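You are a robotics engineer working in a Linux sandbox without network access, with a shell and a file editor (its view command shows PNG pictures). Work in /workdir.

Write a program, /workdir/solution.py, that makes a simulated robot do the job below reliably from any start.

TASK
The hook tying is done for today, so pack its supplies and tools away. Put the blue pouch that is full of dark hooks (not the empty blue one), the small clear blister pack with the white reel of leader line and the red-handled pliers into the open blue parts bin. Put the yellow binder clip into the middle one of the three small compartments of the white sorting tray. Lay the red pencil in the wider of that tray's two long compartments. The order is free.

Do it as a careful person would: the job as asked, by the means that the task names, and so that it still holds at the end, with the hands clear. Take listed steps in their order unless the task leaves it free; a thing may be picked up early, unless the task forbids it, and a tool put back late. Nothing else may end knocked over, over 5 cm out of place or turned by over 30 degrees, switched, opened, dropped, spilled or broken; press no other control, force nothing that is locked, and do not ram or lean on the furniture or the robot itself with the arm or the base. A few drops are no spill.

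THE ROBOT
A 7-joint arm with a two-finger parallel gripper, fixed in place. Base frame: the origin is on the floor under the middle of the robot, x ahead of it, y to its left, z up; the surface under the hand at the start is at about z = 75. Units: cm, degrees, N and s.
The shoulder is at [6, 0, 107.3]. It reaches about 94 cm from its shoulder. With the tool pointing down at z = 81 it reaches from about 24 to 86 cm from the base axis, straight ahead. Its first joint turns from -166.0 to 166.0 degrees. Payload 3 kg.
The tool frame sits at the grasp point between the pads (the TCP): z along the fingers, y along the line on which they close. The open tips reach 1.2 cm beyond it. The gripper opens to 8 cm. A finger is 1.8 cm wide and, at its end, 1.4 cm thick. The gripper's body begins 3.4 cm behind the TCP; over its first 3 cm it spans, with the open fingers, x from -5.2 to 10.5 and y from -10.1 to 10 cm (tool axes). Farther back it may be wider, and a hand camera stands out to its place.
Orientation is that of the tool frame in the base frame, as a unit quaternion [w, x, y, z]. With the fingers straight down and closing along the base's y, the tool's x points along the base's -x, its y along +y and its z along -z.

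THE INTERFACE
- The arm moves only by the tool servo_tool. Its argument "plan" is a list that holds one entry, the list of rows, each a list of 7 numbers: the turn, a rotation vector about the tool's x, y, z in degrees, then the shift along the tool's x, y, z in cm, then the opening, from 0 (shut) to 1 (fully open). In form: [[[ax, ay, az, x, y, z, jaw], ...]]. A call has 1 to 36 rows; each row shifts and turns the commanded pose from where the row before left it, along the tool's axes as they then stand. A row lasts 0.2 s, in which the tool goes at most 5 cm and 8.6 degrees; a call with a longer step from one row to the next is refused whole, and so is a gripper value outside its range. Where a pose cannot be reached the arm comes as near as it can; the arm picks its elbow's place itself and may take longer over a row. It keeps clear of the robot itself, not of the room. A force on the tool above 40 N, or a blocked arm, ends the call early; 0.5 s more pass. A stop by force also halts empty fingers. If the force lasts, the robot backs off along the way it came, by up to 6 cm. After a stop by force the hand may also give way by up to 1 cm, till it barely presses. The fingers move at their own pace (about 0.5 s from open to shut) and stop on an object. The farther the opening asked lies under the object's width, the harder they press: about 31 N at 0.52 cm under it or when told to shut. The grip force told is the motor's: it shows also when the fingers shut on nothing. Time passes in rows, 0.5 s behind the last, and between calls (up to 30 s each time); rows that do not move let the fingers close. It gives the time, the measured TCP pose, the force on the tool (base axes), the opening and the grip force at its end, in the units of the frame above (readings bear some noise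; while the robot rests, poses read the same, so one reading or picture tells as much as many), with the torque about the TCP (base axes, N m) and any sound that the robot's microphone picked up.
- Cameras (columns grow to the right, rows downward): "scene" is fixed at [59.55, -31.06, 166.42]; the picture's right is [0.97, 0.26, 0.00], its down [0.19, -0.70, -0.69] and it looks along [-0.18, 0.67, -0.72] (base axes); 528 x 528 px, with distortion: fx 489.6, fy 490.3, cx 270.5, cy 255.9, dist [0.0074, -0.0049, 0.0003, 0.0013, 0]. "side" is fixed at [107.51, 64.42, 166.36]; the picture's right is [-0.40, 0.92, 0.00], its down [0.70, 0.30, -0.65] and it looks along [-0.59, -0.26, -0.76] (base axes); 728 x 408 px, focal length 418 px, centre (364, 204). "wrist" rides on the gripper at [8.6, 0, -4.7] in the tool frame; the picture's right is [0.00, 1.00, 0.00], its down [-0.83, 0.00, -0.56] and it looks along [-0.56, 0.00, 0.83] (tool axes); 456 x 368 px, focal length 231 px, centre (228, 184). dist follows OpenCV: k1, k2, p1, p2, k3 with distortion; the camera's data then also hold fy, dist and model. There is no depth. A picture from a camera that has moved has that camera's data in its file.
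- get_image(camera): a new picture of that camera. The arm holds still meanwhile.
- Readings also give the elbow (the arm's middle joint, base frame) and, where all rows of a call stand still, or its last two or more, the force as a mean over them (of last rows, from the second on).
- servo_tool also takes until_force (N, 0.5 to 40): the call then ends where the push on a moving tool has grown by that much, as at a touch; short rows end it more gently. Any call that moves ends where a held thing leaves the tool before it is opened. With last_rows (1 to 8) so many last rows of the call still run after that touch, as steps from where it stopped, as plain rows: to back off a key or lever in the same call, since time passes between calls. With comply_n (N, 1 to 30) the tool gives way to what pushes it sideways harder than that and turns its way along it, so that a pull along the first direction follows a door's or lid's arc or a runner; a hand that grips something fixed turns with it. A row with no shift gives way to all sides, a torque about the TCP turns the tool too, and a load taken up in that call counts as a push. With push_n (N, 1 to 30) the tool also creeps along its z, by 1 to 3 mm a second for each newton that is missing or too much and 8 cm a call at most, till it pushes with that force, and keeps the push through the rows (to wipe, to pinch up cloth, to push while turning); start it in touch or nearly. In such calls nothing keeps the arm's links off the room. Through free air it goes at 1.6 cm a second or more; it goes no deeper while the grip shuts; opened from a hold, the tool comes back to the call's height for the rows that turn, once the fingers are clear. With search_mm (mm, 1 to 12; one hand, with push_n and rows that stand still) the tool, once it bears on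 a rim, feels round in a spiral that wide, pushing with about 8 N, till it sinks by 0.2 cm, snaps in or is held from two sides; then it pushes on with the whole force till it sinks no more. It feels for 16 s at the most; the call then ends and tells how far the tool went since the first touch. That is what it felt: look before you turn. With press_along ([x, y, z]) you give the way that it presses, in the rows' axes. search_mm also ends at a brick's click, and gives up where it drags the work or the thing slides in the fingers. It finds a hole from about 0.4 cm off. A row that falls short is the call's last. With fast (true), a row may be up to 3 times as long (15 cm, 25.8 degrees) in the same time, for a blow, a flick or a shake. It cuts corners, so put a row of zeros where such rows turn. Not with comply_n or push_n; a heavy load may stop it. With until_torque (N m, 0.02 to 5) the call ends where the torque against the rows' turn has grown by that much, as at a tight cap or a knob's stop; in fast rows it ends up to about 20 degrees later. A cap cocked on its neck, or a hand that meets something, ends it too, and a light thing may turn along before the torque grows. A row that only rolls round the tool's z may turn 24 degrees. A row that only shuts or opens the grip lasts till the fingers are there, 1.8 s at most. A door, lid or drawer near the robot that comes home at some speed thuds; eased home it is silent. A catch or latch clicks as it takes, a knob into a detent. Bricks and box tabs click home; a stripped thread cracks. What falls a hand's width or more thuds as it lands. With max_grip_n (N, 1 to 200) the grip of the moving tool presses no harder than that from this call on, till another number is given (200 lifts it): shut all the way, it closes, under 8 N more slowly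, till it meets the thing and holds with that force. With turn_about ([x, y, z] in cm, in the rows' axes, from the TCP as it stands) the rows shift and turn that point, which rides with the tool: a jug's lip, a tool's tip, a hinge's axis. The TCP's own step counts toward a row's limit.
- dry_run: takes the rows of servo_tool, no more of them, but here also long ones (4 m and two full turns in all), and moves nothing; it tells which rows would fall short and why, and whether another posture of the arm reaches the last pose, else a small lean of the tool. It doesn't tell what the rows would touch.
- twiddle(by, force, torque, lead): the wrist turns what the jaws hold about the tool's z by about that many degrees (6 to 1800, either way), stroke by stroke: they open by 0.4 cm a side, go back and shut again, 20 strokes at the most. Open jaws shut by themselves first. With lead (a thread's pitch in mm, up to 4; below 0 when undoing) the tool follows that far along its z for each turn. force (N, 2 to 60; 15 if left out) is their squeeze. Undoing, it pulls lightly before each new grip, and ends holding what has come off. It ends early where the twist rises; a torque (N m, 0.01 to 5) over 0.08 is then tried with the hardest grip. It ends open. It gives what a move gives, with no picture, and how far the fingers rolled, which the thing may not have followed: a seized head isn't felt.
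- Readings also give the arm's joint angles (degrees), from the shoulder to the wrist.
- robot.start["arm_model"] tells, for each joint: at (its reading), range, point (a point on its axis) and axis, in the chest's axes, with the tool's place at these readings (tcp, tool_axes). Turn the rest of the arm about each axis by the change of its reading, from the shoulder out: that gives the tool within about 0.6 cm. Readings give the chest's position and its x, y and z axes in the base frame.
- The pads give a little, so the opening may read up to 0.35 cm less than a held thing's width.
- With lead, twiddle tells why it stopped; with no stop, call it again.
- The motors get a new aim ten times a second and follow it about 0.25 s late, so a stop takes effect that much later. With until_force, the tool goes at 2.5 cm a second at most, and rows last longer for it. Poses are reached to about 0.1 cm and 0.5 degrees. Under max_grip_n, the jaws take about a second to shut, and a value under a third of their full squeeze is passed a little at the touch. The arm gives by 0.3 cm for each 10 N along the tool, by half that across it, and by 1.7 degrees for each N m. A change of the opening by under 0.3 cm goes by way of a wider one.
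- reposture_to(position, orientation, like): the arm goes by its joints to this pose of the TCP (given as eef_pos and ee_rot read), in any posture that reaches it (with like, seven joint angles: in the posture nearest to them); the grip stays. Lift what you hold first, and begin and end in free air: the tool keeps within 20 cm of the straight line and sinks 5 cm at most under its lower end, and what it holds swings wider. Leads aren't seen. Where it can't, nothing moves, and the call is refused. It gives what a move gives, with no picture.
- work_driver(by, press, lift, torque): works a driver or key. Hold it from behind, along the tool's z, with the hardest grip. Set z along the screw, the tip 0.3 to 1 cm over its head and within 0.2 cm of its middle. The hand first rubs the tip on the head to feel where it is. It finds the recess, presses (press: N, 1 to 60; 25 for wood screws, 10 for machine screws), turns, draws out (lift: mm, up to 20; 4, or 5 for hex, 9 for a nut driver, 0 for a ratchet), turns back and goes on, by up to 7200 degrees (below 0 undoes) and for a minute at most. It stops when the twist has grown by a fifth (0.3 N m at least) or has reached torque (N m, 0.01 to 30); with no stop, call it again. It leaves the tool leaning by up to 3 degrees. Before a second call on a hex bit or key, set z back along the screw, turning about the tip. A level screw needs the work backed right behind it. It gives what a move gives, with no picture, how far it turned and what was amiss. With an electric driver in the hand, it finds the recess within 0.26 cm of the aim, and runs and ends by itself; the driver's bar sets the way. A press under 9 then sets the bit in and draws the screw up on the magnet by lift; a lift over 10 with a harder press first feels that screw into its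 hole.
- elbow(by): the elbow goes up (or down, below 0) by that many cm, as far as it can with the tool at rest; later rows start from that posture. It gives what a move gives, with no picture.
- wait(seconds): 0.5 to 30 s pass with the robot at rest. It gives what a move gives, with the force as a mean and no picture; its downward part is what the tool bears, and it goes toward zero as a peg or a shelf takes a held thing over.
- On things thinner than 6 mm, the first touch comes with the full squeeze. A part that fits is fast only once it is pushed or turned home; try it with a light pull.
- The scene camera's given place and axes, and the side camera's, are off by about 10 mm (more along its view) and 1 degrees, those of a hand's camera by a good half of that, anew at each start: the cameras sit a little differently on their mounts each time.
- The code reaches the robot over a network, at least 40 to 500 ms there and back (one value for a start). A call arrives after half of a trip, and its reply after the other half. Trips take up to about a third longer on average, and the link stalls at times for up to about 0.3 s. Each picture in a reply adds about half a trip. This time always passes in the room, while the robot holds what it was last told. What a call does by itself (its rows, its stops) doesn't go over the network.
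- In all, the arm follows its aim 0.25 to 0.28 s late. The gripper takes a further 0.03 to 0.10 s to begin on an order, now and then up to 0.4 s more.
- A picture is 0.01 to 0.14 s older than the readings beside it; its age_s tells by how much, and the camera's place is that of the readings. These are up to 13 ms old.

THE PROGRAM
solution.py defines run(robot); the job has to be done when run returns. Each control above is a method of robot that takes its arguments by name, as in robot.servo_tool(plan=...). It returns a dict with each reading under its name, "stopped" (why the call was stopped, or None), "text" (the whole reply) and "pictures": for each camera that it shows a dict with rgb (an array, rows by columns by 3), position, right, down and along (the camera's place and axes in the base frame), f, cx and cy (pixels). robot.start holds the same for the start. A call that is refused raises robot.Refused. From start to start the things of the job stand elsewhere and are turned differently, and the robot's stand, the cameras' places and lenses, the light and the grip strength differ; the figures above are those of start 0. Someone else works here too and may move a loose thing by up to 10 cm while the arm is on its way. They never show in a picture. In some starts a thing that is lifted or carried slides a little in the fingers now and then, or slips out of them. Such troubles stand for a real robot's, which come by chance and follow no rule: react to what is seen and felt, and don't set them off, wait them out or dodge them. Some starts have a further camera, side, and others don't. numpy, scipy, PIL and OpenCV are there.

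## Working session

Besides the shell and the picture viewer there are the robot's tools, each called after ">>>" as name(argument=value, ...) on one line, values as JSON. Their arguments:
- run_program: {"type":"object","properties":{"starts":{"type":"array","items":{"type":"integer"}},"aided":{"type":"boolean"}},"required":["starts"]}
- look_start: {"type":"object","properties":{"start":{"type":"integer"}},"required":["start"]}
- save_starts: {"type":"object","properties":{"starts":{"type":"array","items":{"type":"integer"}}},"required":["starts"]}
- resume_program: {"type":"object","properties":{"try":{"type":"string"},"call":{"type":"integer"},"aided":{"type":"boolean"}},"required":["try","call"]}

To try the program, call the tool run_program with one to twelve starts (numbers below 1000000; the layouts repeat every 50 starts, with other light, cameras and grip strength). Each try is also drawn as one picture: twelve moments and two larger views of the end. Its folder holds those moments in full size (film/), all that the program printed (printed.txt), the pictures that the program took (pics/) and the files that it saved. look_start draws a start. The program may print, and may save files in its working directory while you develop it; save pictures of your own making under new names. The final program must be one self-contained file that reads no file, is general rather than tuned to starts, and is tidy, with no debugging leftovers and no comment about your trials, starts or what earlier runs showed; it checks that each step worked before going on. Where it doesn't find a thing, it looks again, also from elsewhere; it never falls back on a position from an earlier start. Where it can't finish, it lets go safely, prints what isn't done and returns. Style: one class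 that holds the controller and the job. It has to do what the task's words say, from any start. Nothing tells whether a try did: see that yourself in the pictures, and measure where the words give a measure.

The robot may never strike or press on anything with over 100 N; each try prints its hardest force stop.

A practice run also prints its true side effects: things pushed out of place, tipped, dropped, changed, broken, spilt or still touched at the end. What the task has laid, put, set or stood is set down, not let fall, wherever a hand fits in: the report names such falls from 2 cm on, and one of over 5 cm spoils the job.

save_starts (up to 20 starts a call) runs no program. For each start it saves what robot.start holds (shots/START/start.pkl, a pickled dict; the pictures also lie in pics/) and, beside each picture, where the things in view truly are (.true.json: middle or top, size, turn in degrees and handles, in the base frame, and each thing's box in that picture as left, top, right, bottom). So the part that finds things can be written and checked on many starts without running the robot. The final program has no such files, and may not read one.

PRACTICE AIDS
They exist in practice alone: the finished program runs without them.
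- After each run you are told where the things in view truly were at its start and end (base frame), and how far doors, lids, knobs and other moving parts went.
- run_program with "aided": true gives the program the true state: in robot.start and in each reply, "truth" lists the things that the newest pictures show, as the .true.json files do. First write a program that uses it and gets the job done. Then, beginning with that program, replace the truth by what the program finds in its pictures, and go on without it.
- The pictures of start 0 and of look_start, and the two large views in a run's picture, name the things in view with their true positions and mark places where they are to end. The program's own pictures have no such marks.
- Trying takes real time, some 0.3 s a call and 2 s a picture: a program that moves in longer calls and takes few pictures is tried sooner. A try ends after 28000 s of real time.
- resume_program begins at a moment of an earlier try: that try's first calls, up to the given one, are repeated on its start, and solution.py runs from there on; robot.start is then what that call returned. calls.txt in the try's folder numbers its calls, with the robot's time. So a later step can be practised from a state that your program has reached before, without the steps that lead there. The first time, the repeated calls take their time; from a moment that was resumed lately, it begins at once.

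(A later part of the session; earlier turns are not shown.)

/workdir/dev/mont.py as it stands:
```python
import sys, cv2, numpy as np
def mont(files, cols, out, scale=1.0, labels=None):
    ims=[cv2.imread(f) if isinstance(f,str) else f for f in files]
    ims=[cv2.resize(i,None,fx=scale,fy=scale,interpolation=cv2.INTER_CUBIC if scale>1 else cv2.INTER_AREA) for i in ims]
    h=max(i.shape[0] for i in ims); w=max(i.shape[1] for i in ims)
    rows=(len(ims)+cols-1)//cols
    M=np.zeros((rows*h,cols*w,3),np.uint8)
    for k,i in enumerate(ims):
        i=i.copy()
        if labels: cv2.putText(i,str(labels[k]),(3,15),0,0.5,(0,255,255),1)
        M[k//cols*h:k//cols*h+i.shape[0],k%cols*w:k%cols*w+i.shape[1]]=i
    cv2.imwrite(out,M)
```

View /workdir/dev/a.png

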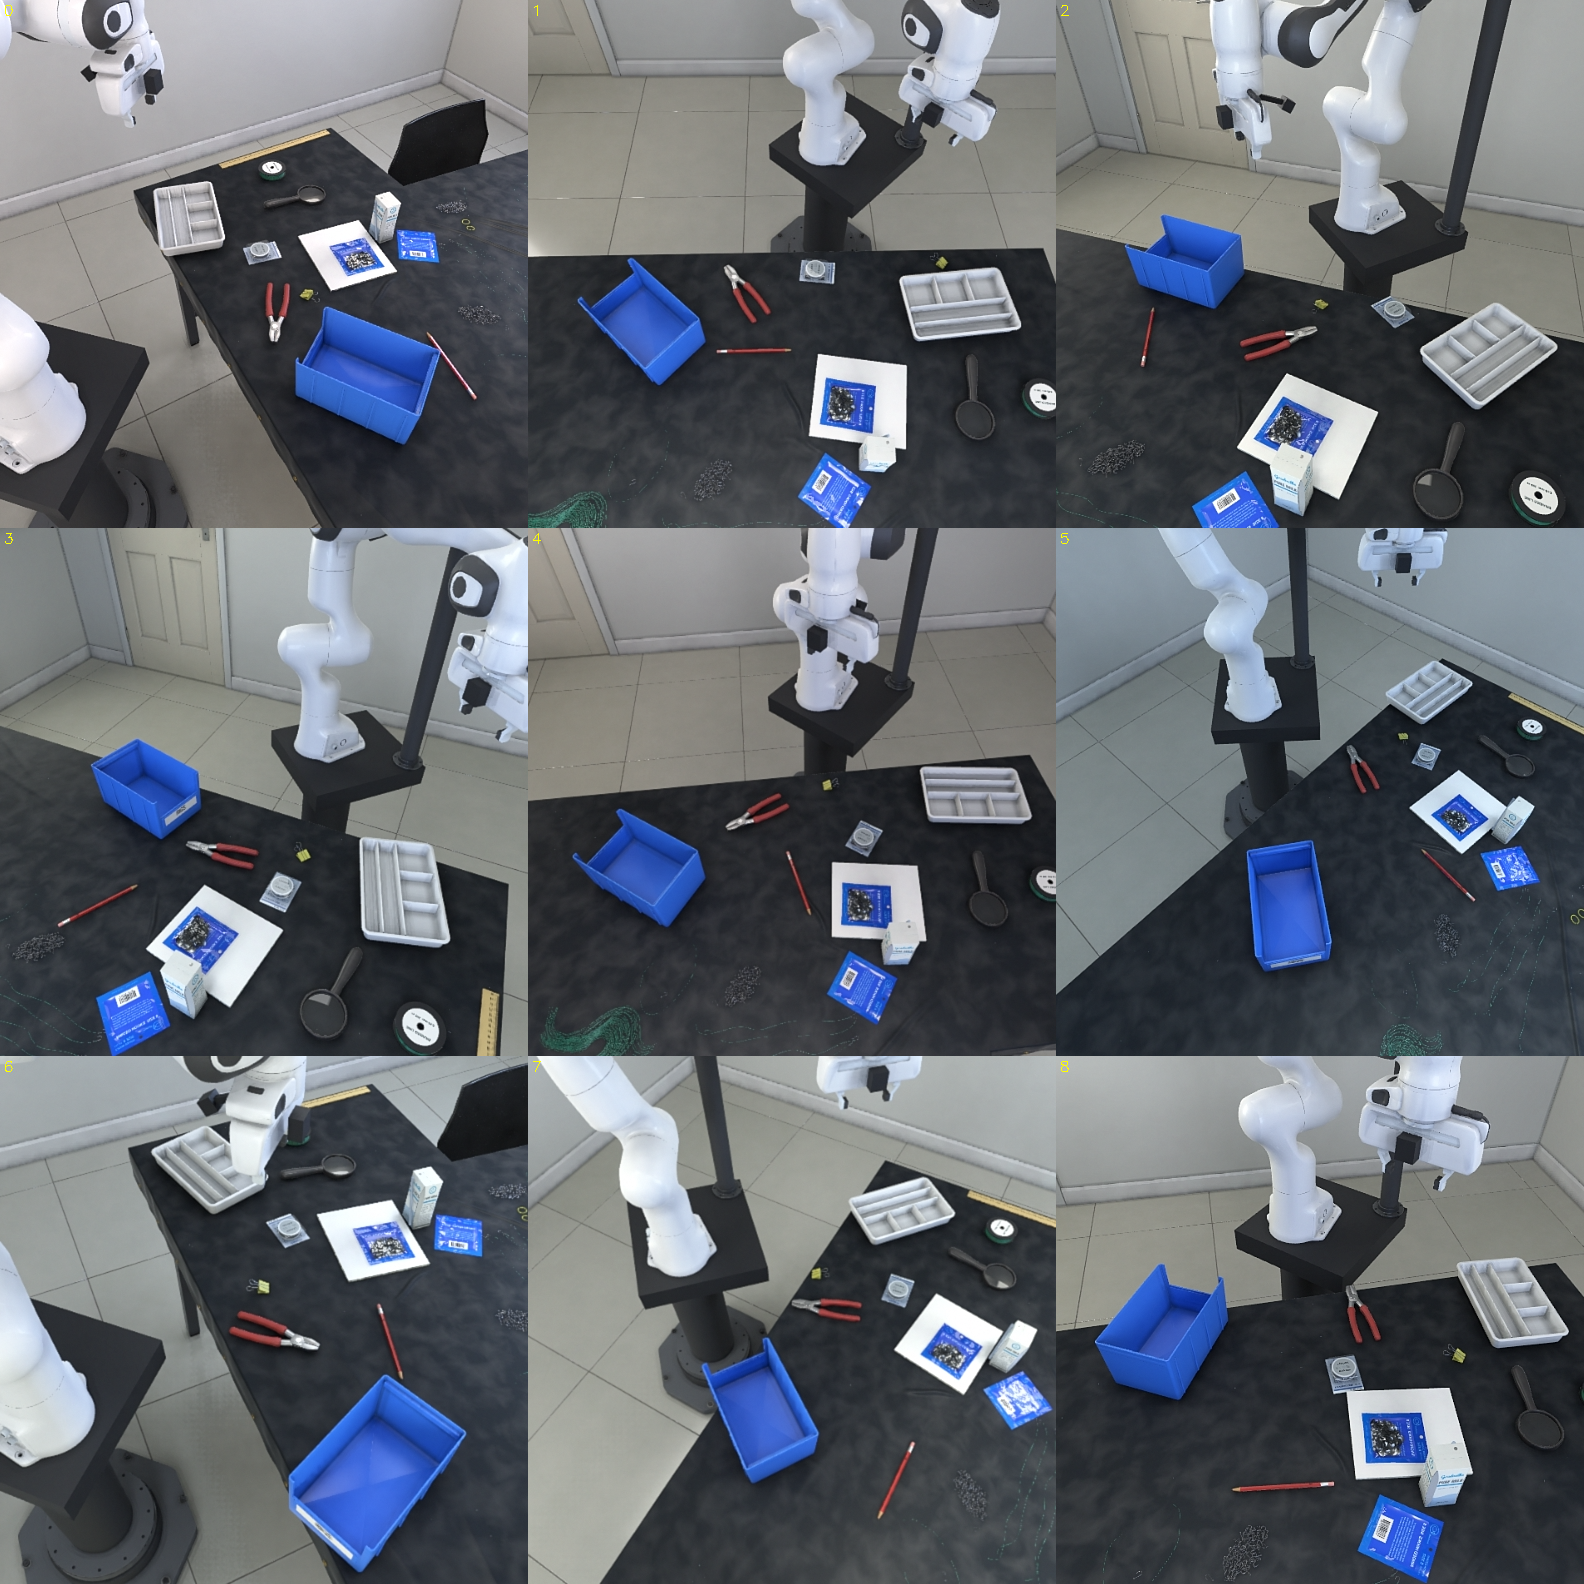

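View /workdir/dev/c.png

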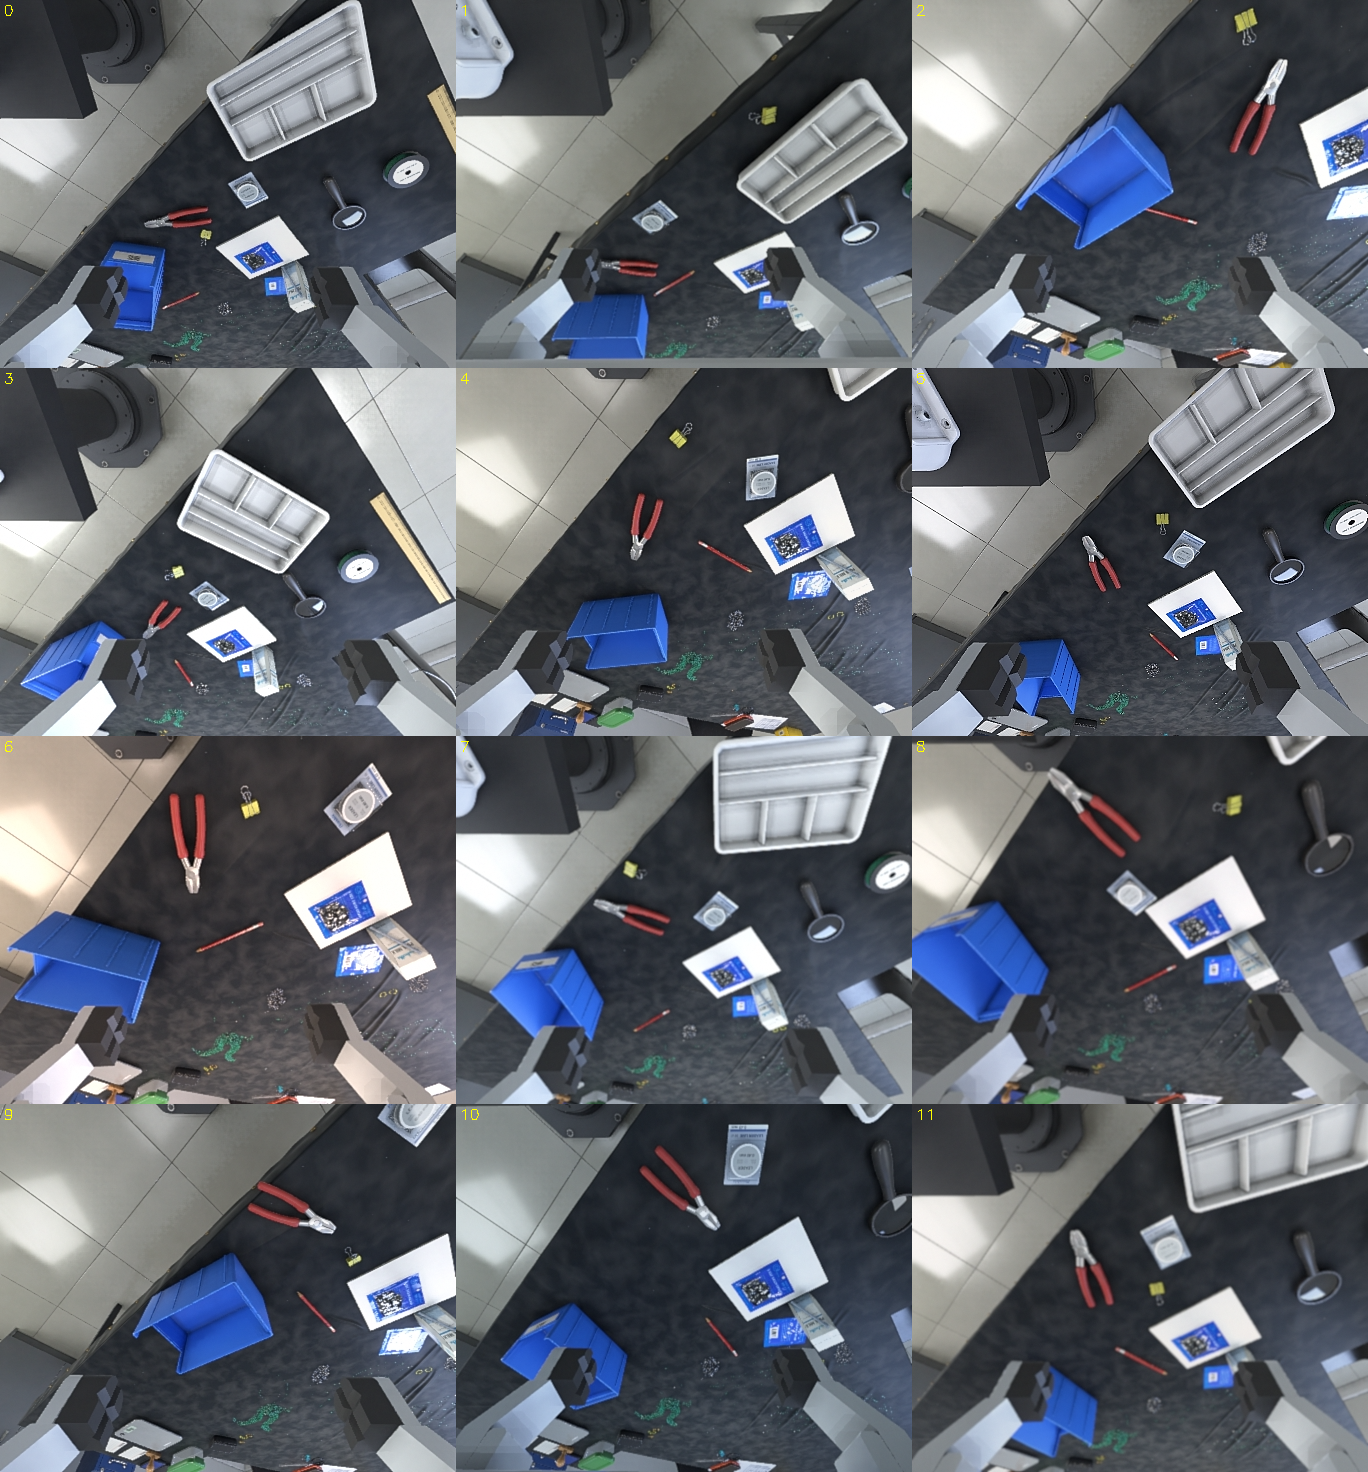

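View /workdir/dev/b.png

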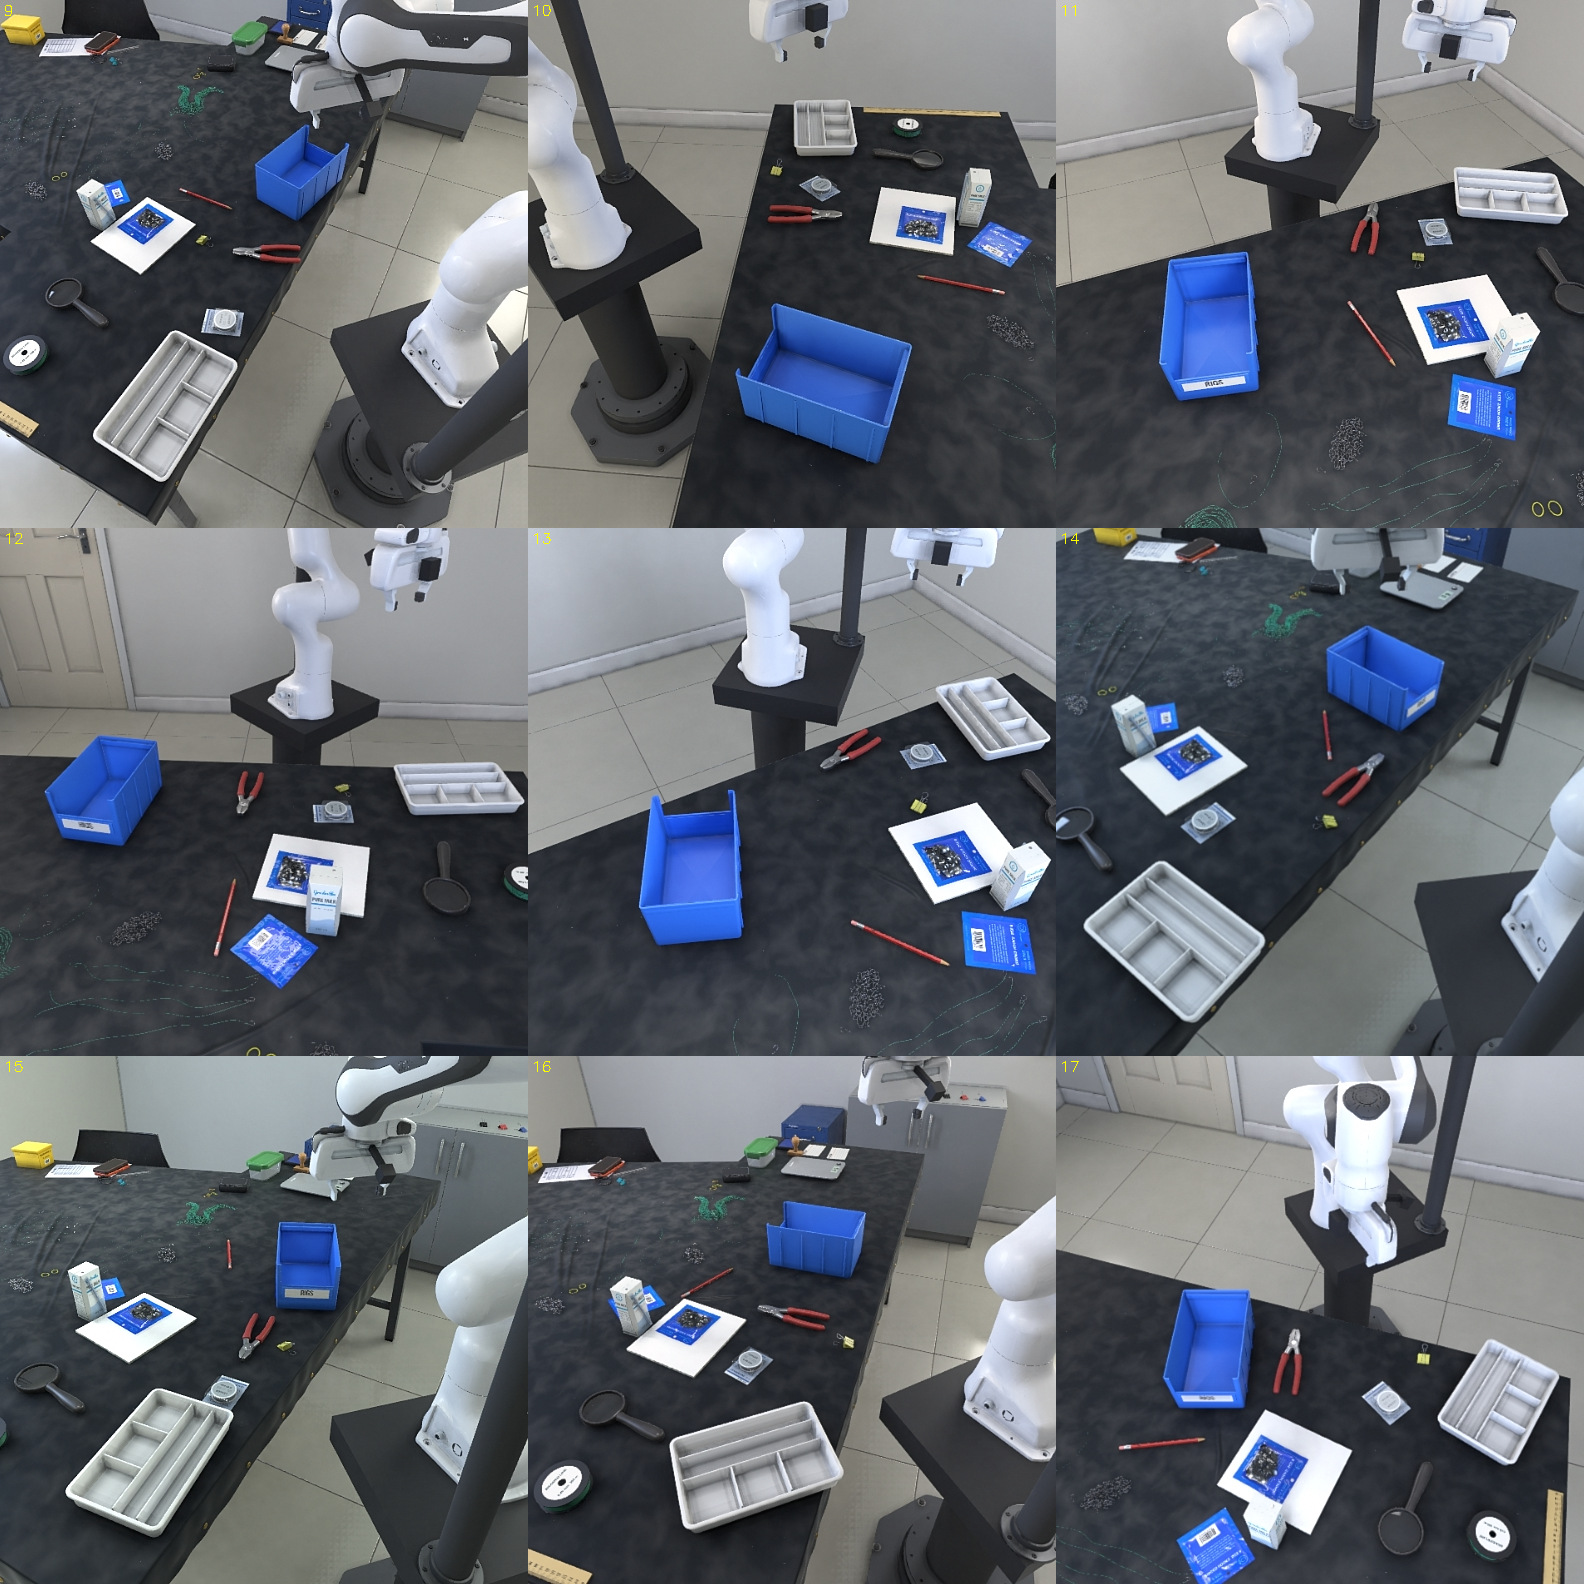

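>>> save_starts(starts=[20,21,22,23,24,25,26,27,28,29,30,31,32,33,34])

```text
shots/20: start.pkl, pics/000_scene.true.json, pics/000_wrist.true.json, pics/000_side.true.json
shots/21: start.pkl, pics/000_scene.true.json, pics/000_wrist.true.json, pics/000_side.true.json
shots/22: start.pkl, pics/000_scene.true.json, pics/000_wrist.true.json, pics/000_side.true.json
shots/23: start.pkl, pics/000_scene.true.json, pics/000_wrist.true.json, pics/000_side.true.json
shots/24: start.pkl, pics/000_scene.true.json, pics/000_wrist.true.json, pics/000_side.true.json
shots/25: start.pkl, pics/000_scene.true.json, pics/000_wrist.true.json, pics/000_side.true.json
shots/26: start.pkl, pics/000_scene.true.json, pics/000_wrist.true.json, pics/000_side.true.json
shots/27: start.pkl, pics/000_scene.true.json, pics/000_wrist.true.json, pics/000_side.true.json
shots/28: start.pkl, pics/000_scene.true.json, pics/000_wrist.true.json, pics/000_side.true.json
shots/29: start.pkl, pics/000_scene.true.json, pics/000_wrist.true.json, pics/000_side.true.json
shots/30: start.pkl, pics/000_scene.true.json, pics/000_wrist.true.json, pics/000_side.true.json
shots/31: start.pkl, pics/000_scene.true.json, pics/000_wrist.true.json, pics/000_side.true.json
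shots/32: start.pkl, pics/000_scene.true.json, pics/000_wrist.true.json, pics/000_side.true.json
shots/33: start.pkl, pics/000_scene.true.json, pics/000_wrist.true.json, pics/000_side.true.json
shots/34: start.pkl, pics/000_scene.true.json, pics/000_wrist.true.json, pics/000_side.true.json
```

```bash
cd /workdir; cat > dev/truth.py <<'E'
import pickle,json,glob
def truth(i):
    T={}
    for f in glob.glob(f'/workdir/shots/{i}/pics/*.true.json'):
        for t in json.load(open(f))['things']:
            n=t['name']
            if n=='rig tray': n='slot' if t['size'][0]>20 else 'cell'
            T[n]=t
    return T
def start(i): return pickle.load(open(f'/workdir/shots/{i}/start.pkl','rb'))
E
python3 -c "
import sys; sys.path.insert(0,'dev')
from truth import *
import numpy as np
for i in range(35):
    s=start(i); T=truth(i)
    def p(n):
        t=T.get(n)
        if not t: return n[:4]+' -'
        c=t.get('centre',t.get('top'))
        return '%s(%.0f,%.0f|r%.0f)'%(n[:4],c[0],c[1],np.hypot(c[0]-6,c[1]))
    c=np.array(T['hook pouch']['corners']); d=c[0]-c[3]
    print(i,np.round(s['eef_pos']),*[p(n) for n in ['blue bin','hook pouch','leader line pack','pliers','binder clip','pencil','slot']], round(np.degrees(np.arctan2(d[1],d[0]))), list(s['pictures']), np.round(s['pictures']['scene']['position']))
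"
python3 -c "
import sys; sys.path.insert(0,'dev')
from mont import mont
mont([f'shots/{i}/pics/000_scene.png' for i in range(18,35)],5,'dev/a.png',labels=list(range(18,35)),scale=0.7)
"
```

```text
0 [ 10.  51. 116.] blue(64,24|r62) hook(58,60|r79) lead(34,56|r63) plie(42,38|r52) bind(49,45|r62) penc(81,34|r83) slot(9,61|r61) 124 ['scene', 'wrist', 'side'] [ 60. -31. 166.]
1 [ 12.  36. 109.] blue(80,12|r75) hook(61,57|r79) lead(40,29|r45) plie(57,20|r55) bind(16,50|r51) penc(66,33|r69) slot(26,62|r65) 124 ['scene', 'wrist', 'side'] [ 91.  68. 182.]
2 [ 43.  14. 113.] blue(59,5|r53) hook(54,57|r74) lead(20,39|r41) plie(47,36|r55) bind(35,30|r41) penc(73,20|r70) slot(9,62|r62) 124 ['scene', 'wrist', 'side'] [ 72. 102. 157.]
3 [  2.  54. 115.] blue(60,10|r54) hook(58,53|r74) lead(38,48|r58) plie(47,32|r52) bind(29,40|r46) penc(76,37|r79) slot(16,57|r58) 124 ['scene', 'wrist', 'side'] [ 62. 103. 160.]
4 [ 36.  25. 119.] blue(84,9|r79) hook(58,53|r74) lead(42,43|r56) plie(54,16|r51) bind(34,26|r38) penc(62,37|r68) slot(13,57|r57) 124 ['scene', 'wrist', 'side'] [103.  71. 177.]
5 [  9.  42. 117.] blue(78,11|r72) hook(54,57|r74) lead(32,53|r58) plie(35,33|r44) bind(24,47|r50) penc(70,50|r81) slot(7,60|r60) 124 ['scene', 'wrist', 'side'] [113.  16. 174.]
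6 [ 33.  35. 112.] blue(61,7|r55) hook(50,60|r75) lead(30,58|r62) plie(37,29|r42) bind(29,40|r46) penc(58,36|r63) slot(4,67|r67) 124 ['scene', 'wrist', 'side'] [ 59. -32. 167.]
7 [ 14.  45. 118.] blue(58,10|r53) hook(54,57|r74) lead(34,52|r59) plie(33,33|r43) bind(23,34|r38) penc(77,33|r79) slot(7,62|r62) 124 ['scene', 'wrist', 'side'] [ 93.   7. 173.]
8 [ 27.  40. 114.] blue(57,5|r51) hook(50,53|r69) lead(42,38|r53) plie(26,32|r38) bind(25,55|r58) penc(69,42|r76) slot(6,57|r57) 124 ['scene', 'wrist', 'side'] [100.  69. 159.]
9 [ 36.  16. 116.] blue(62,12|r57) hook(61,57|r79) lead(26,45|r49) plie(42,29|r46) bind(50,43|r62) penc(66,39|r72) slot(12,61|r62) 124 ['scene', 'wrist', 'side'] [-29.  54. 165.]
10 [ 29.  43. 115.] blue(69,14|r64) hook(50,60|r75) lead(24,53|r56) plie(31,42|r49) bind(11,50|r50) penc(67,53|r81) slot(3,70|r70) 124 ['scene', 'wrist', 'side'] [100. -17. 153.]
11 [ 16.  46. 110.] blue(72,20|r69) hook(50,60|r75) lead(25,50|r54) plie(30,36|r44) bind(36,49|r57) penc(58,46|r70) slot(4,63|r63) 124 ['scene', 'wrist', 'side'] [116.  62. 158.]
12 [ 46. -16. 119.] blue - hook(57,-54|r74) lead(48,-35|r54) plie(28,-45|r50) bind(43,-26|r46) penc(55,-71|r86) slot(60,-6|r54) 34 ['scene', 'wrist', 'side'] [ 105. -103.  147.]
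13 [ 13.  40. 110.] blue(76,10|r71) hook(58,53|r74) lead(30,45|r51) plie(33,27|r38) bind(45,46|r60) penc(77,46|r85) slot(14,56|r57) 124 ['scene', 'wrist', 'side'] [124.  43. 159.]
14 [ 45.  27. 118.] blue(70,18|r66) hook(54,64|r80) lead(35,60|r66) plie(42,28|r46) bind(32,37|r45) penc(58,33|r61) slot(11,63|r63) 124 ['scene', 'wrist', 'side'] [-38.  46. 160.]
15 [ 40.   9. 109.] blue(61,10|r56) hook(58,53|r74) lead(27,40|r45) plie(43,30|r48) bind(37,24|r39) penc(83,26|r81) slot(12,53|r53) 124 ['scene', 'wrist', 'side'] [-49.  54. 147.]
16 [ 50.  -1. 117.] blue(67,9|r61) hook(54,50|r69) lead(36,42|r52) plie(47,26|r48) bind(33,21|r34) penc(69,40|r75) slot(15,50|r51) 124 ['scene', 'wrist', 'side'] [-32.  67. 147.]
17 [ 25.  45. 109.] blue(55,35|r60) hook(54,64|r80) lead(26,61|r64) plie(39,43|r54) bind - penc(72,49|r82) slot(6,71|r71) 124 ['scene', 'wrist', 'side'] [ 63. 105. 175.]
18 [ 48.  21. 111.] blue(67,4|r61) hook(58,60|r79) lead(34,33|r43) plie(39,44|r55) bind(37,64|r71) penc(64,48|r75) slot(11,69|r69) 124 ['scene', 'wrist', 'side'] [100.  70. 174.]
19 [ 39.  13. 112.] blue(78,17|r74) hook(58,53|r74) lead(35,27|r40) plie(49,25|r50) bind(40,40|r53) penc(62,37|r67) slot(18,60|r61) 124 ['scene', 'wrist', 'side'] [114.  21. 167.]
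20 [ 11.  53. 115.] blue - hook(54,64|r80) lead(28,58|r62) plie(42,38|r53) bind(24,41|r44) penc(83,37|r85) slot(-1,75|r75) 124 ['scene', 'wrist', 'side'] [116.  58. 171.]
21 [ 43.  32. 111.] blue(76,26|r74) hook(54,57|r74) lead(28,56|r60) plie(41,34|r49) bind(22,67|r69) penc(67,45|r76) slot(5,64|r64) 124 ['scene', 'wrist', 'side'] [ 89. 101. 164.]
22 [ 42.  14. 116.] blue - hook(54,57|r74) lead(29,45|r51) plie(47,24|r48) bind(40,43|r55) penc(68,46|r78) slot(14,58|r59) 124 ['scene', 'wrist', 'side'] [ 26. 138. 179.]
23 [ 34. -23. 113.] blue(56,-34|r61) hook(78,7|r73) lead(42,26|r44) plie(55,-2|r49) bind(43,-5|r37) penc(85,-14|r80) slot(52,46|r65) 79 ['scene', 'wrist', 'side'] [131.   4. 164.]
24 [ 46.  16. 117.] blue(79,16|r74) hook(58,60|r79) lead(39,54|r63) plie(48,42|r59) bind(32,41|r49) penc(86,33|r86) slot(16,61|r62) 124 ['scene', 'wrist', 'side'] [102. 100. 149.]
25 [ -9.  47. 115.] blue - hook(50,60|r75) lead(36,50|r58) plie(35,24|r37) bind(9,46|r47) penc(68,46|r77) slot(-2,70|r71) 124 ['scene', 'wrist', 'side'] [121.  67. 149.]
26 [ 38.  17. 115.] blue(69,25|r68) hook(58,53|r74) lead(43,36|r52) plie(35,23|r37) bind(33,35|r45) penc(61,39|r67) slot(7,62|r62) 124 ['scene', 'wrist', 'side'] [  3. 103. 172.]
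27 [ 40.   1. 113.] blue - hook(58,60|r79) lead(33,58|r64) plie(58,25|r57) bind(35,34|r45) penc(64,39|r70) slot(8,65|r65) 124 ['scene', 'wrist', 'side'] [-29.  82. 154.]
28 [ 36.  21. 115.] blue(63,-43|r71) hook(83,-3|r77) lead(65,9|r60) plie(56,-18|r53) bind(46,-11|r42) penc(83,-34|r85) slot(61,37|r66) 79 ['scene', 'wrist', 'side'] [144. -35. 195.]
29 [  2.  55. 117.] blue(71,9|r66) hook(54,57|r74) lead(23,58|r60) plie(45,31|r50) bind(25,43|r47) penc(73,39|r78) slot(3,71|r71) 124 ['scene', 'wrist', 'side'] [109.  60. 171.]
30 [ 48.   8. 109.] blue(61,-33|r64) hook(78,7|r73) lead(60,4|r54) plie(43,-5|r37) bind(42,13|r38) penc(76,-36|r79) slot(49,43|r61) 79 ['scene', 'wrist', 'side'] [ 95.  50. 180.]
31 [ 33.  36. 109.] blue - hook(54,64|r80) lead(43,50|r62) plie(52,39|r60) bind(28,51|r55) penc(73,46|r81) slot(10,65|r65) 124 ['scene', 'wrist', 'side'] [ 68. 108. 165.]
32 [ 45.   8. 119.] blue(67,12|r62) hook(54,57|r74) lead(39,46|r56) plie(56,31|r59) bind(26,51|r55) penc(72,49|r82) slot(7,67|r67) 124 ['scene', 'wrist', 'side'] [110.  42. 169.]
33 [ 26.  44. 119.] blue(80,14|r75) hook(54,57|r74) lead(43,44|r57) plie(35,30|r42) bind(24,43|r46) penc(75,42|r80) slot(12,59|r59) 124 ['scene', 'wrist', 'side'] [119.  89. 196.]
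34 [ 41.  25. 117.] blue(68,9|r63) hook(47,57|r70) lead(36,41|r51) plie(32,25|r36) bind(25,34|r40) penc(59,39|r66) slot(0,62|r62) 124 ['scene', 'wrist', 'side'] [ 34. 108. 167.]
```

View /workdir/dev/a.png

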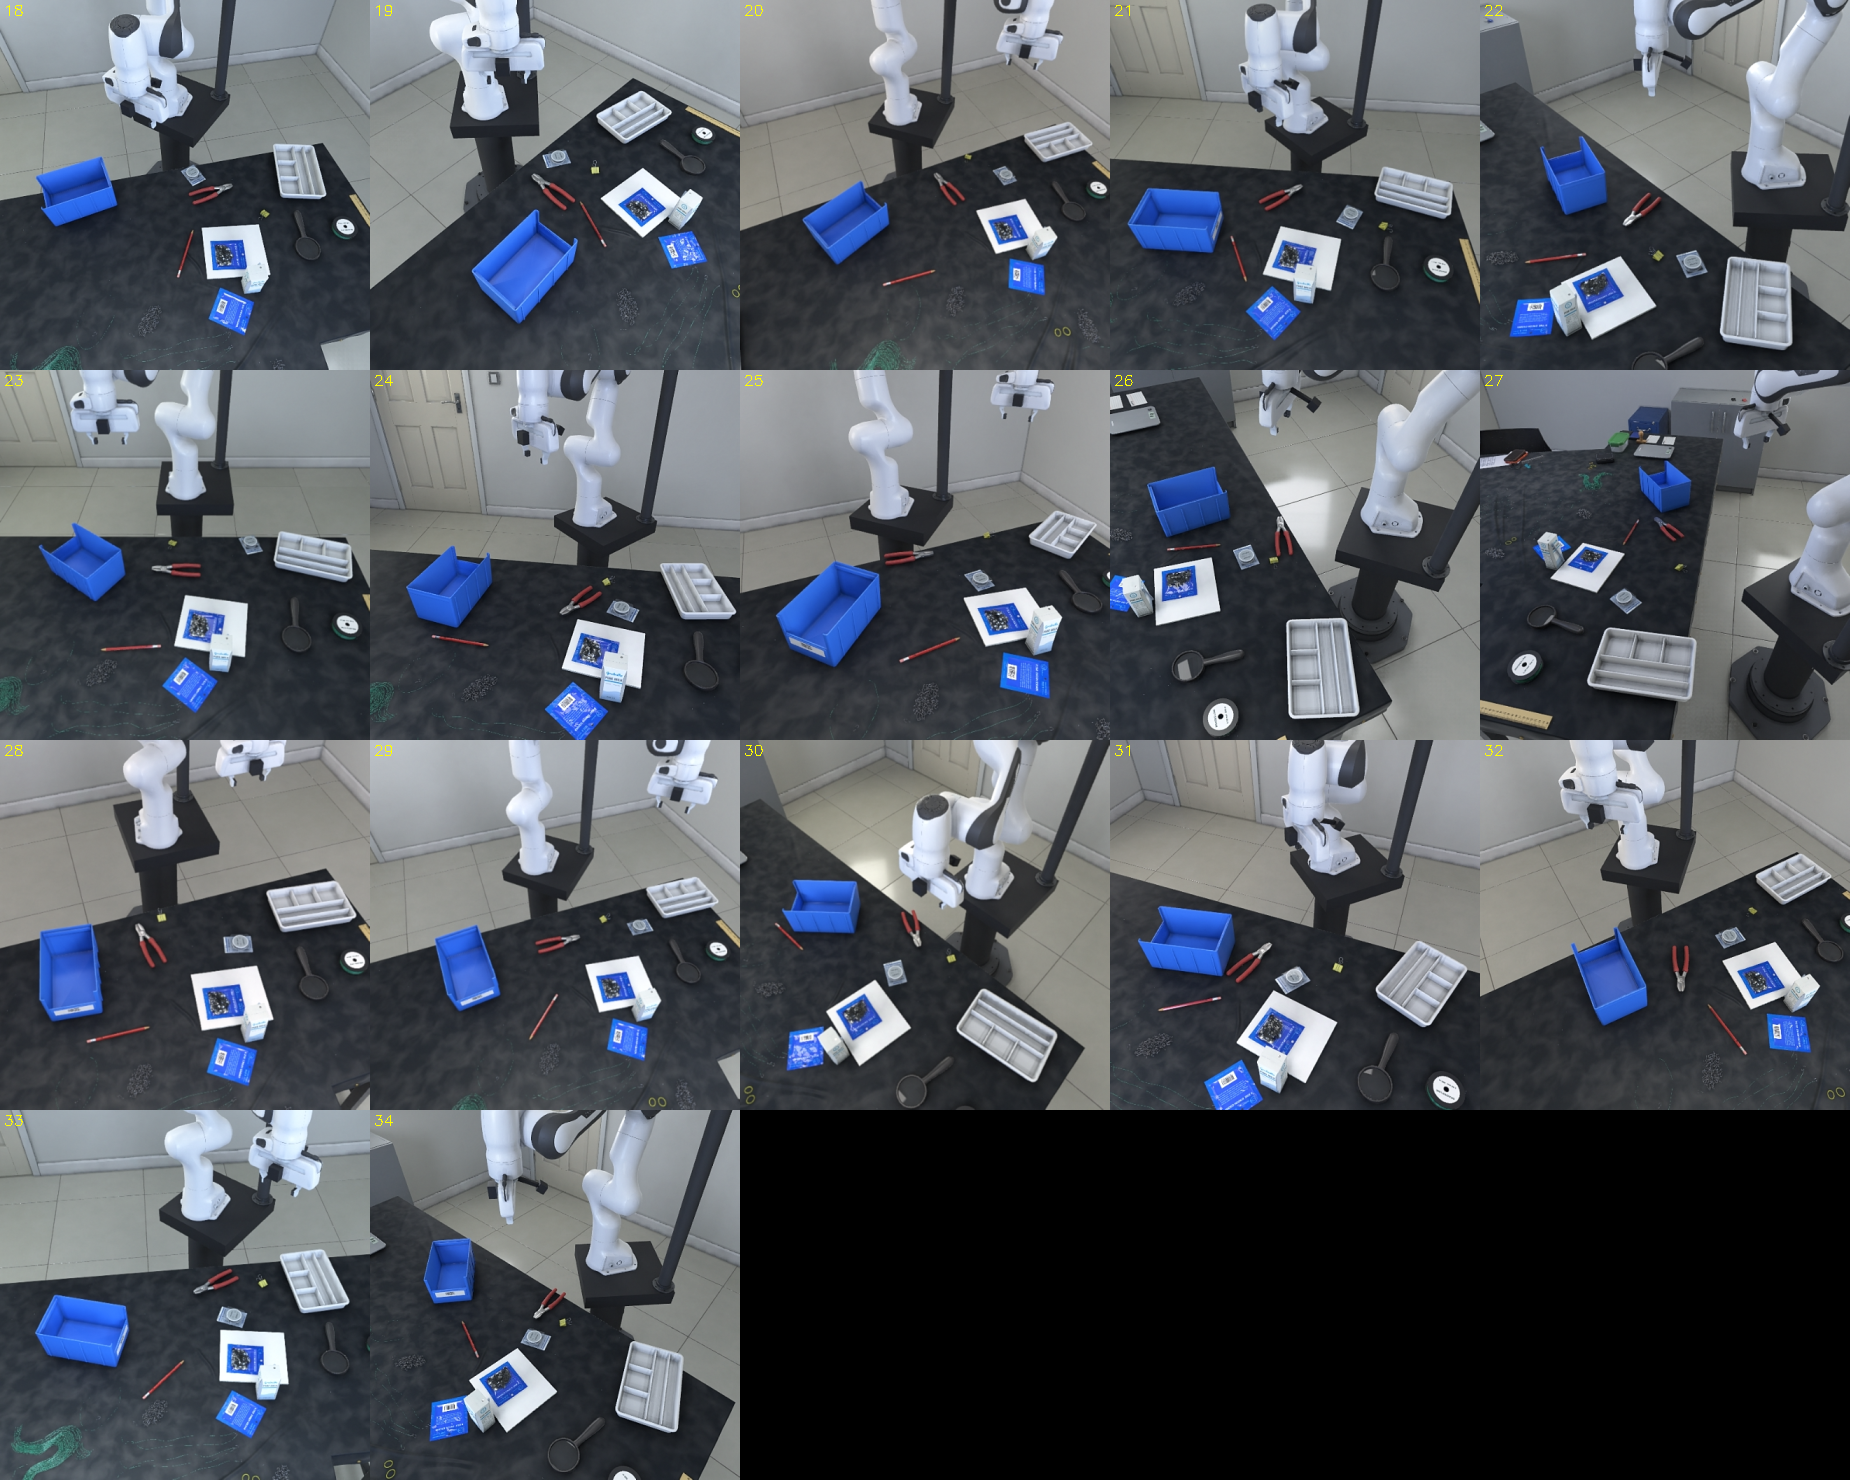

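```bash
cd /workdir; cat > dev/base.py <<'E'
import numpy as np, cv2, pickle
from scipy.spatial.transform import Rotation as Rot
def Rz(a): return Rot.from_euler('z',a,degrees=True).as_matrix()
def Ry(a): return Rot.from_euler('y',a,degrees=True).as_matrix()
def Rx(a): return Rot.from_euler('x',a,degrees=True).as_matrix()
DOWN=np.diag([-1.,1,-1])
def tool(psi): return Rz(psi)@DOWN
class Arm:
    def __init__(s,robot):
        s.r=robot; s.jaw=1.0; s.log=[]; s.take(robot.start); s.T={}; s.upd(robot.start)
    def upd(s,o):
        for t in o.get('truth',[]) or []:
            n=t['name']
            if n=='rig tray': n='slot' if t['size'][0]>20 else 'cell'
            s.T[n]=t
    def take(s,o):
        s.o=o
        if 'eef_pos' in o:
            s.p=np.array(o['eef_pos'],float); w,x,y,z=o['ee_rot']; s.R=Rot.from_quat([x,y,z,w]).as_matrix()
        return o
    def rows(s,p,R,jaw,step=4.5,turn=8.0,p0=None,R0=None):
        p0=s.p if p0 is None else p0; R0=s.R if R0 is None else R0
        w=Rot.from_matrix(R0.T@R).as_rotvec(); d=np.array(p,float)-p0
        n=max(1,int(np.ceil(max(np.linalg.norm(d)/step,np.degrees(np.linalg.norm(w))/turn))))
        out=[]
        for k in range(n):
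            Rk=R0@Rot.from_rotvec(w*k/n).as_matrix()
            out.append([*np.degrees(w/n),*(Rk.T@d/n),jaw])
        return [[float(v) for v in r] for r in out]
    def go(s,p,R=None,jaw=None,step=4.5,turn=8.0,**kw):
        R=s.R if R is None else R
        if jaw is not None: s.jaw=jaw
        rows=s.rows(p,R,s.jaw,step,turn)
        for i in range(0,len(rows),36):
            o=s.take(s.r.servo_tool(plan=[rows[i:i+36]],**kw))
            if o['stopped']: break
        print('go',np.round(p,2),'->',s.p,'err deg %.2f'%np.degrees(Rot.from_matrix(s.R.T@R).magnitude()),'F',o['ft_force'],'tq',o['torque'],'gap',o['finger_gap'],o['finger_force'],'t',o['time_s'],o['stopped'],list(o.get('pictures',{})))
        return o
    def grip(s,jaw,n=3,**kw):
        s.jaw=jaw
        o=s.take(s.r.servo_tool(plan=[[[0,0,0,0,0,0,jaw]]*n],**kw))
        print('grip',jaw,s.p,'F',o['ft_force'],'gap',o['finger_gap'],o['finger_force'],o['stopped'])
        return o
    def pic(s,cam,tag=''):
        o=s.r.get_image(camera=cam); s.upd(o)
        s.log.append(dict(tag=tag,cam=cam,pic=o['pictures'][cam],p=s.p.copy(),R=s.R.copy(),truth=o.get('truth'),gap=s.o.get('finger_gap')))
        pickle.dump(s.log,open('log.pkl','wb'))
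        return o
    def look(s,pt,psi,dist,tilt=33.9):
        R=tool(psi)@Ry(tilt)
        along=R@np.array([-0.5592,0,0.829])
        return np.array(pt,float)-along*dist-R@np.array([8.6,0,-4.7]),R
E
cat > dev/e1.py <<'E'
def run(robot):
    a=Arm(robot); T=a.T
    print(T.keys())
    o=a.pic('wrist'); print(o.keys()); print(o['text'])
    def az(p): return np.degrees(np.arctan2(p[1],p[0]-6))
    for n,d in [('sorting tray',24),('leader line pack',15),('binder clip',15),('pliers',18),('hook pouch',22),('blue bin',32)]:
        c=T[n].get('centre',T[n].get('top'))
        p,R=a.look(c,az(c),d,25)
        o=a.go(p+[0,0,0],R); 
        a.pic('wrist',n)
    print(o['text'])
    sc=robot.start['pictures']['scene']
    c=sc['position']+sc['along']*48
    for psi in [15,-30,-75,60,105]:
        a.go(c+[0,0,-6],tool(psi)); a.pic('scene','hand%d'%psi)
    print(robot.dry_run(plan=[[[0,0,0,-100,0,0,1]]]))
    print(robot.dry_run(plan=[[[0,0,0,-1,0,0,1]]]))
E
cat dev/base.py dev/e1.py > solution.py
```

```text
(no output)
```

>>> run_program(starts=[0], aided=true)

```text
start 0: the program ran to its end; ended at 28 s after 25 calls; force stops 0; side effects: none; picture: runs/003_start0/film.png
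truly, at the start (base frame, cm): hook pouch middle [57.5, 60.3, 76.0]; blue bin top [63.8, 23.5, 75.4], turned -102.0 degrees; leader line pack middle [33.5, 56.2, 76.0], turned 123.0 degrees; binder clip middle [48.9, 44.8, 75.4], turned -18.0 degrees; rig tray top [13.8, 64.0, 75.4], turned 119.0 degrees; pliers middle [41.5, 37.8, 75.8], turned -79.0 degrees; pencil middle [81.4, 34.5, 75.4], turned 126.0 degrees; rig tray top [8.6, 61.2, 75.4], turned 119.0 degrees; sorting tray middle [10.4, 62.2, 76.7], turned 119.0 degrees
truly, at the end (base frame, cm): hook pouch middle [57.5, 60.3, 76.0]; blue bin top [63.8, 23.5, 75.4], turned -102.0 degrees; leader line pack middle [33.5, 56.2, 76.0], turned 123.0 degrees; binder clip middle [48.9, 44.8, 75.4], turned -18.0 degrees; rig tray top [13.8, 64.0, 75.4], turned 119.0 degrees; pliers middle [41.5, 37.8, 75.8], turned -79.0 degrees; pencil middle [81.4, 34.5, 75.4], turned 126.0 degrees; rig tray top [8.6, 61.2, 75.4], turned 119.0 degrees
truly, parts that move: clip jaw turns from 0 (shut) to 24 (open) degrees: -0 at the start, -0 to -0 on the way, -0 at the end
03   0.95 125.74] err deg 0.34 F [-0.6, 0.3, -0.6] tq [0.03, -0.01, 0.01] gap 7.98 0.0 t 27.2 None []
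{'stopped': None, 'text': 'would fall short: row 1 (row 1: the arm is stretched; short by 35.9 cm and 0.0 degrees; no clear posture reaches the last pose from here)', 'would fall short': 'row 1 (row 1: the arm is stretched; short by 35.9 cm and 0.0 degrees; no clear posture reaches the last pose from here)', 'truth': [{'name': 'hook pouch', 'centre': [57.5, 60.3, 76.0], 'corners': [[58.6, 68.0, 76.1], [50.0, 62.2, 76.1], [56.4, 52.8, 76.1], [64.9, 58.6, 76.1]], 'top_z': 76.5}, {'name': 'blue bin', 'top': [63.8, 23.5, 75.4], 'size': [13.6, 22.1], 'yaw': -102.0}, {'name': 'leader line pack', 'centre': [33.5, 56.2, 76.0], 'size': [6.2, 8.8, 1.9], 'yaw': 123.0, 'tilt': 0, 'foot_top_z': [75.0, 76.9]}, {'name': 'binder clip', 'centre': [48.9, 44.8, 75.4], 'size': [4.3, 2.5, 1.9], 'yaw': -18.0, 'tilt': 15, 'foot_top_z': [73.9, 76.8]}, {'name': 'rig tray', 'top': [13.8, 64.0, 75.4], 'size': [7.1, 6.6], 'yaw': 119.0}, {'name': 'pliers', 'centre': [41.5, 37.8, 75.8], 'size': [17.3, 4.0, 1.6], 'yaw': -79.0, 'tilt': 1, 'foot_top_z': [74.8, 76.7], 'handles': [[41.4, 41.9, 75.7]]}, {'name': 'pencil', 'centre': [81.4, 34.5, 75.4], 'size': [17.2, 0.8, 0.8], 'yaw': 126.0, 'tilt': 0, 'foot_top_z': [75.0, 75.8]}, {'name': 'rig tray', 'top': [8.6, 61.2, 75.4], 'size': [23.2, 3.2], 'yaw': 119.0}], 'pictures': {}}
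{'stopped': None, 'text': 'every row is in reach', 'every row is in reach': '', 'truth': [{'name': 'hook pouch', 'centre': [57.5, 60.3, 76.0], 'corners': [[58.6, 68.0, 76.1], [50.0, 62.2, 76.1], [56.4, 52.8, 76.1], [64.9, 58.6, 76.1]], 'top_z': 76.5}, {'name': 'blue bin', 'top': [63.8, 23.5, 75.4], 'size': [13.6, 22.1], 'yaw': -102.0}, {'name': 'leader line pack', 'centre': [33.5, 56.2, 76.0], 'size': [6.2, 8.8, 1.9], 'yaw': 123.0, 'tilt': 0, 'foot_top_z': [75.0, 76.9]}, {'name': 'binder clip', 'centre': [48.9, 44.8, 75.4], 'size': [4.3, 2.5, 1.9], 'yaw': -18.0, 'tilt': 15, 'foot_top_z': [73.9, 76.8]}, {'name': 'rig tray', 'top': [13.8, 64.0, 75.4], 'size': [7.1, 6.6], 'yaw': 119.0}, {'name': 'pliers', 'centre': [41.5, 37.8, 75.8], 'size': [17.3, 4.0, 1.6], 'yaw': -79.0, 'tilt': 1, 'foot_top_z': [74.8, 76.7], 'handles': [[41.4, 41.9, 75.7]]}, {'name': 'pencil', 'centre': [81.4, 34.5, 75.4], 'size': [17.2, 0.8, 0.8], 'yaw': 126.0, 'tilt': 0, 'foot_top_z': [75.0, 75.8]}, {'name': 'rig tray', 'top': [8.6, 61.2, 75.4], 'size': [23.2, 3.2], 'yaw': 119.0}], 'pictures': {}}
```

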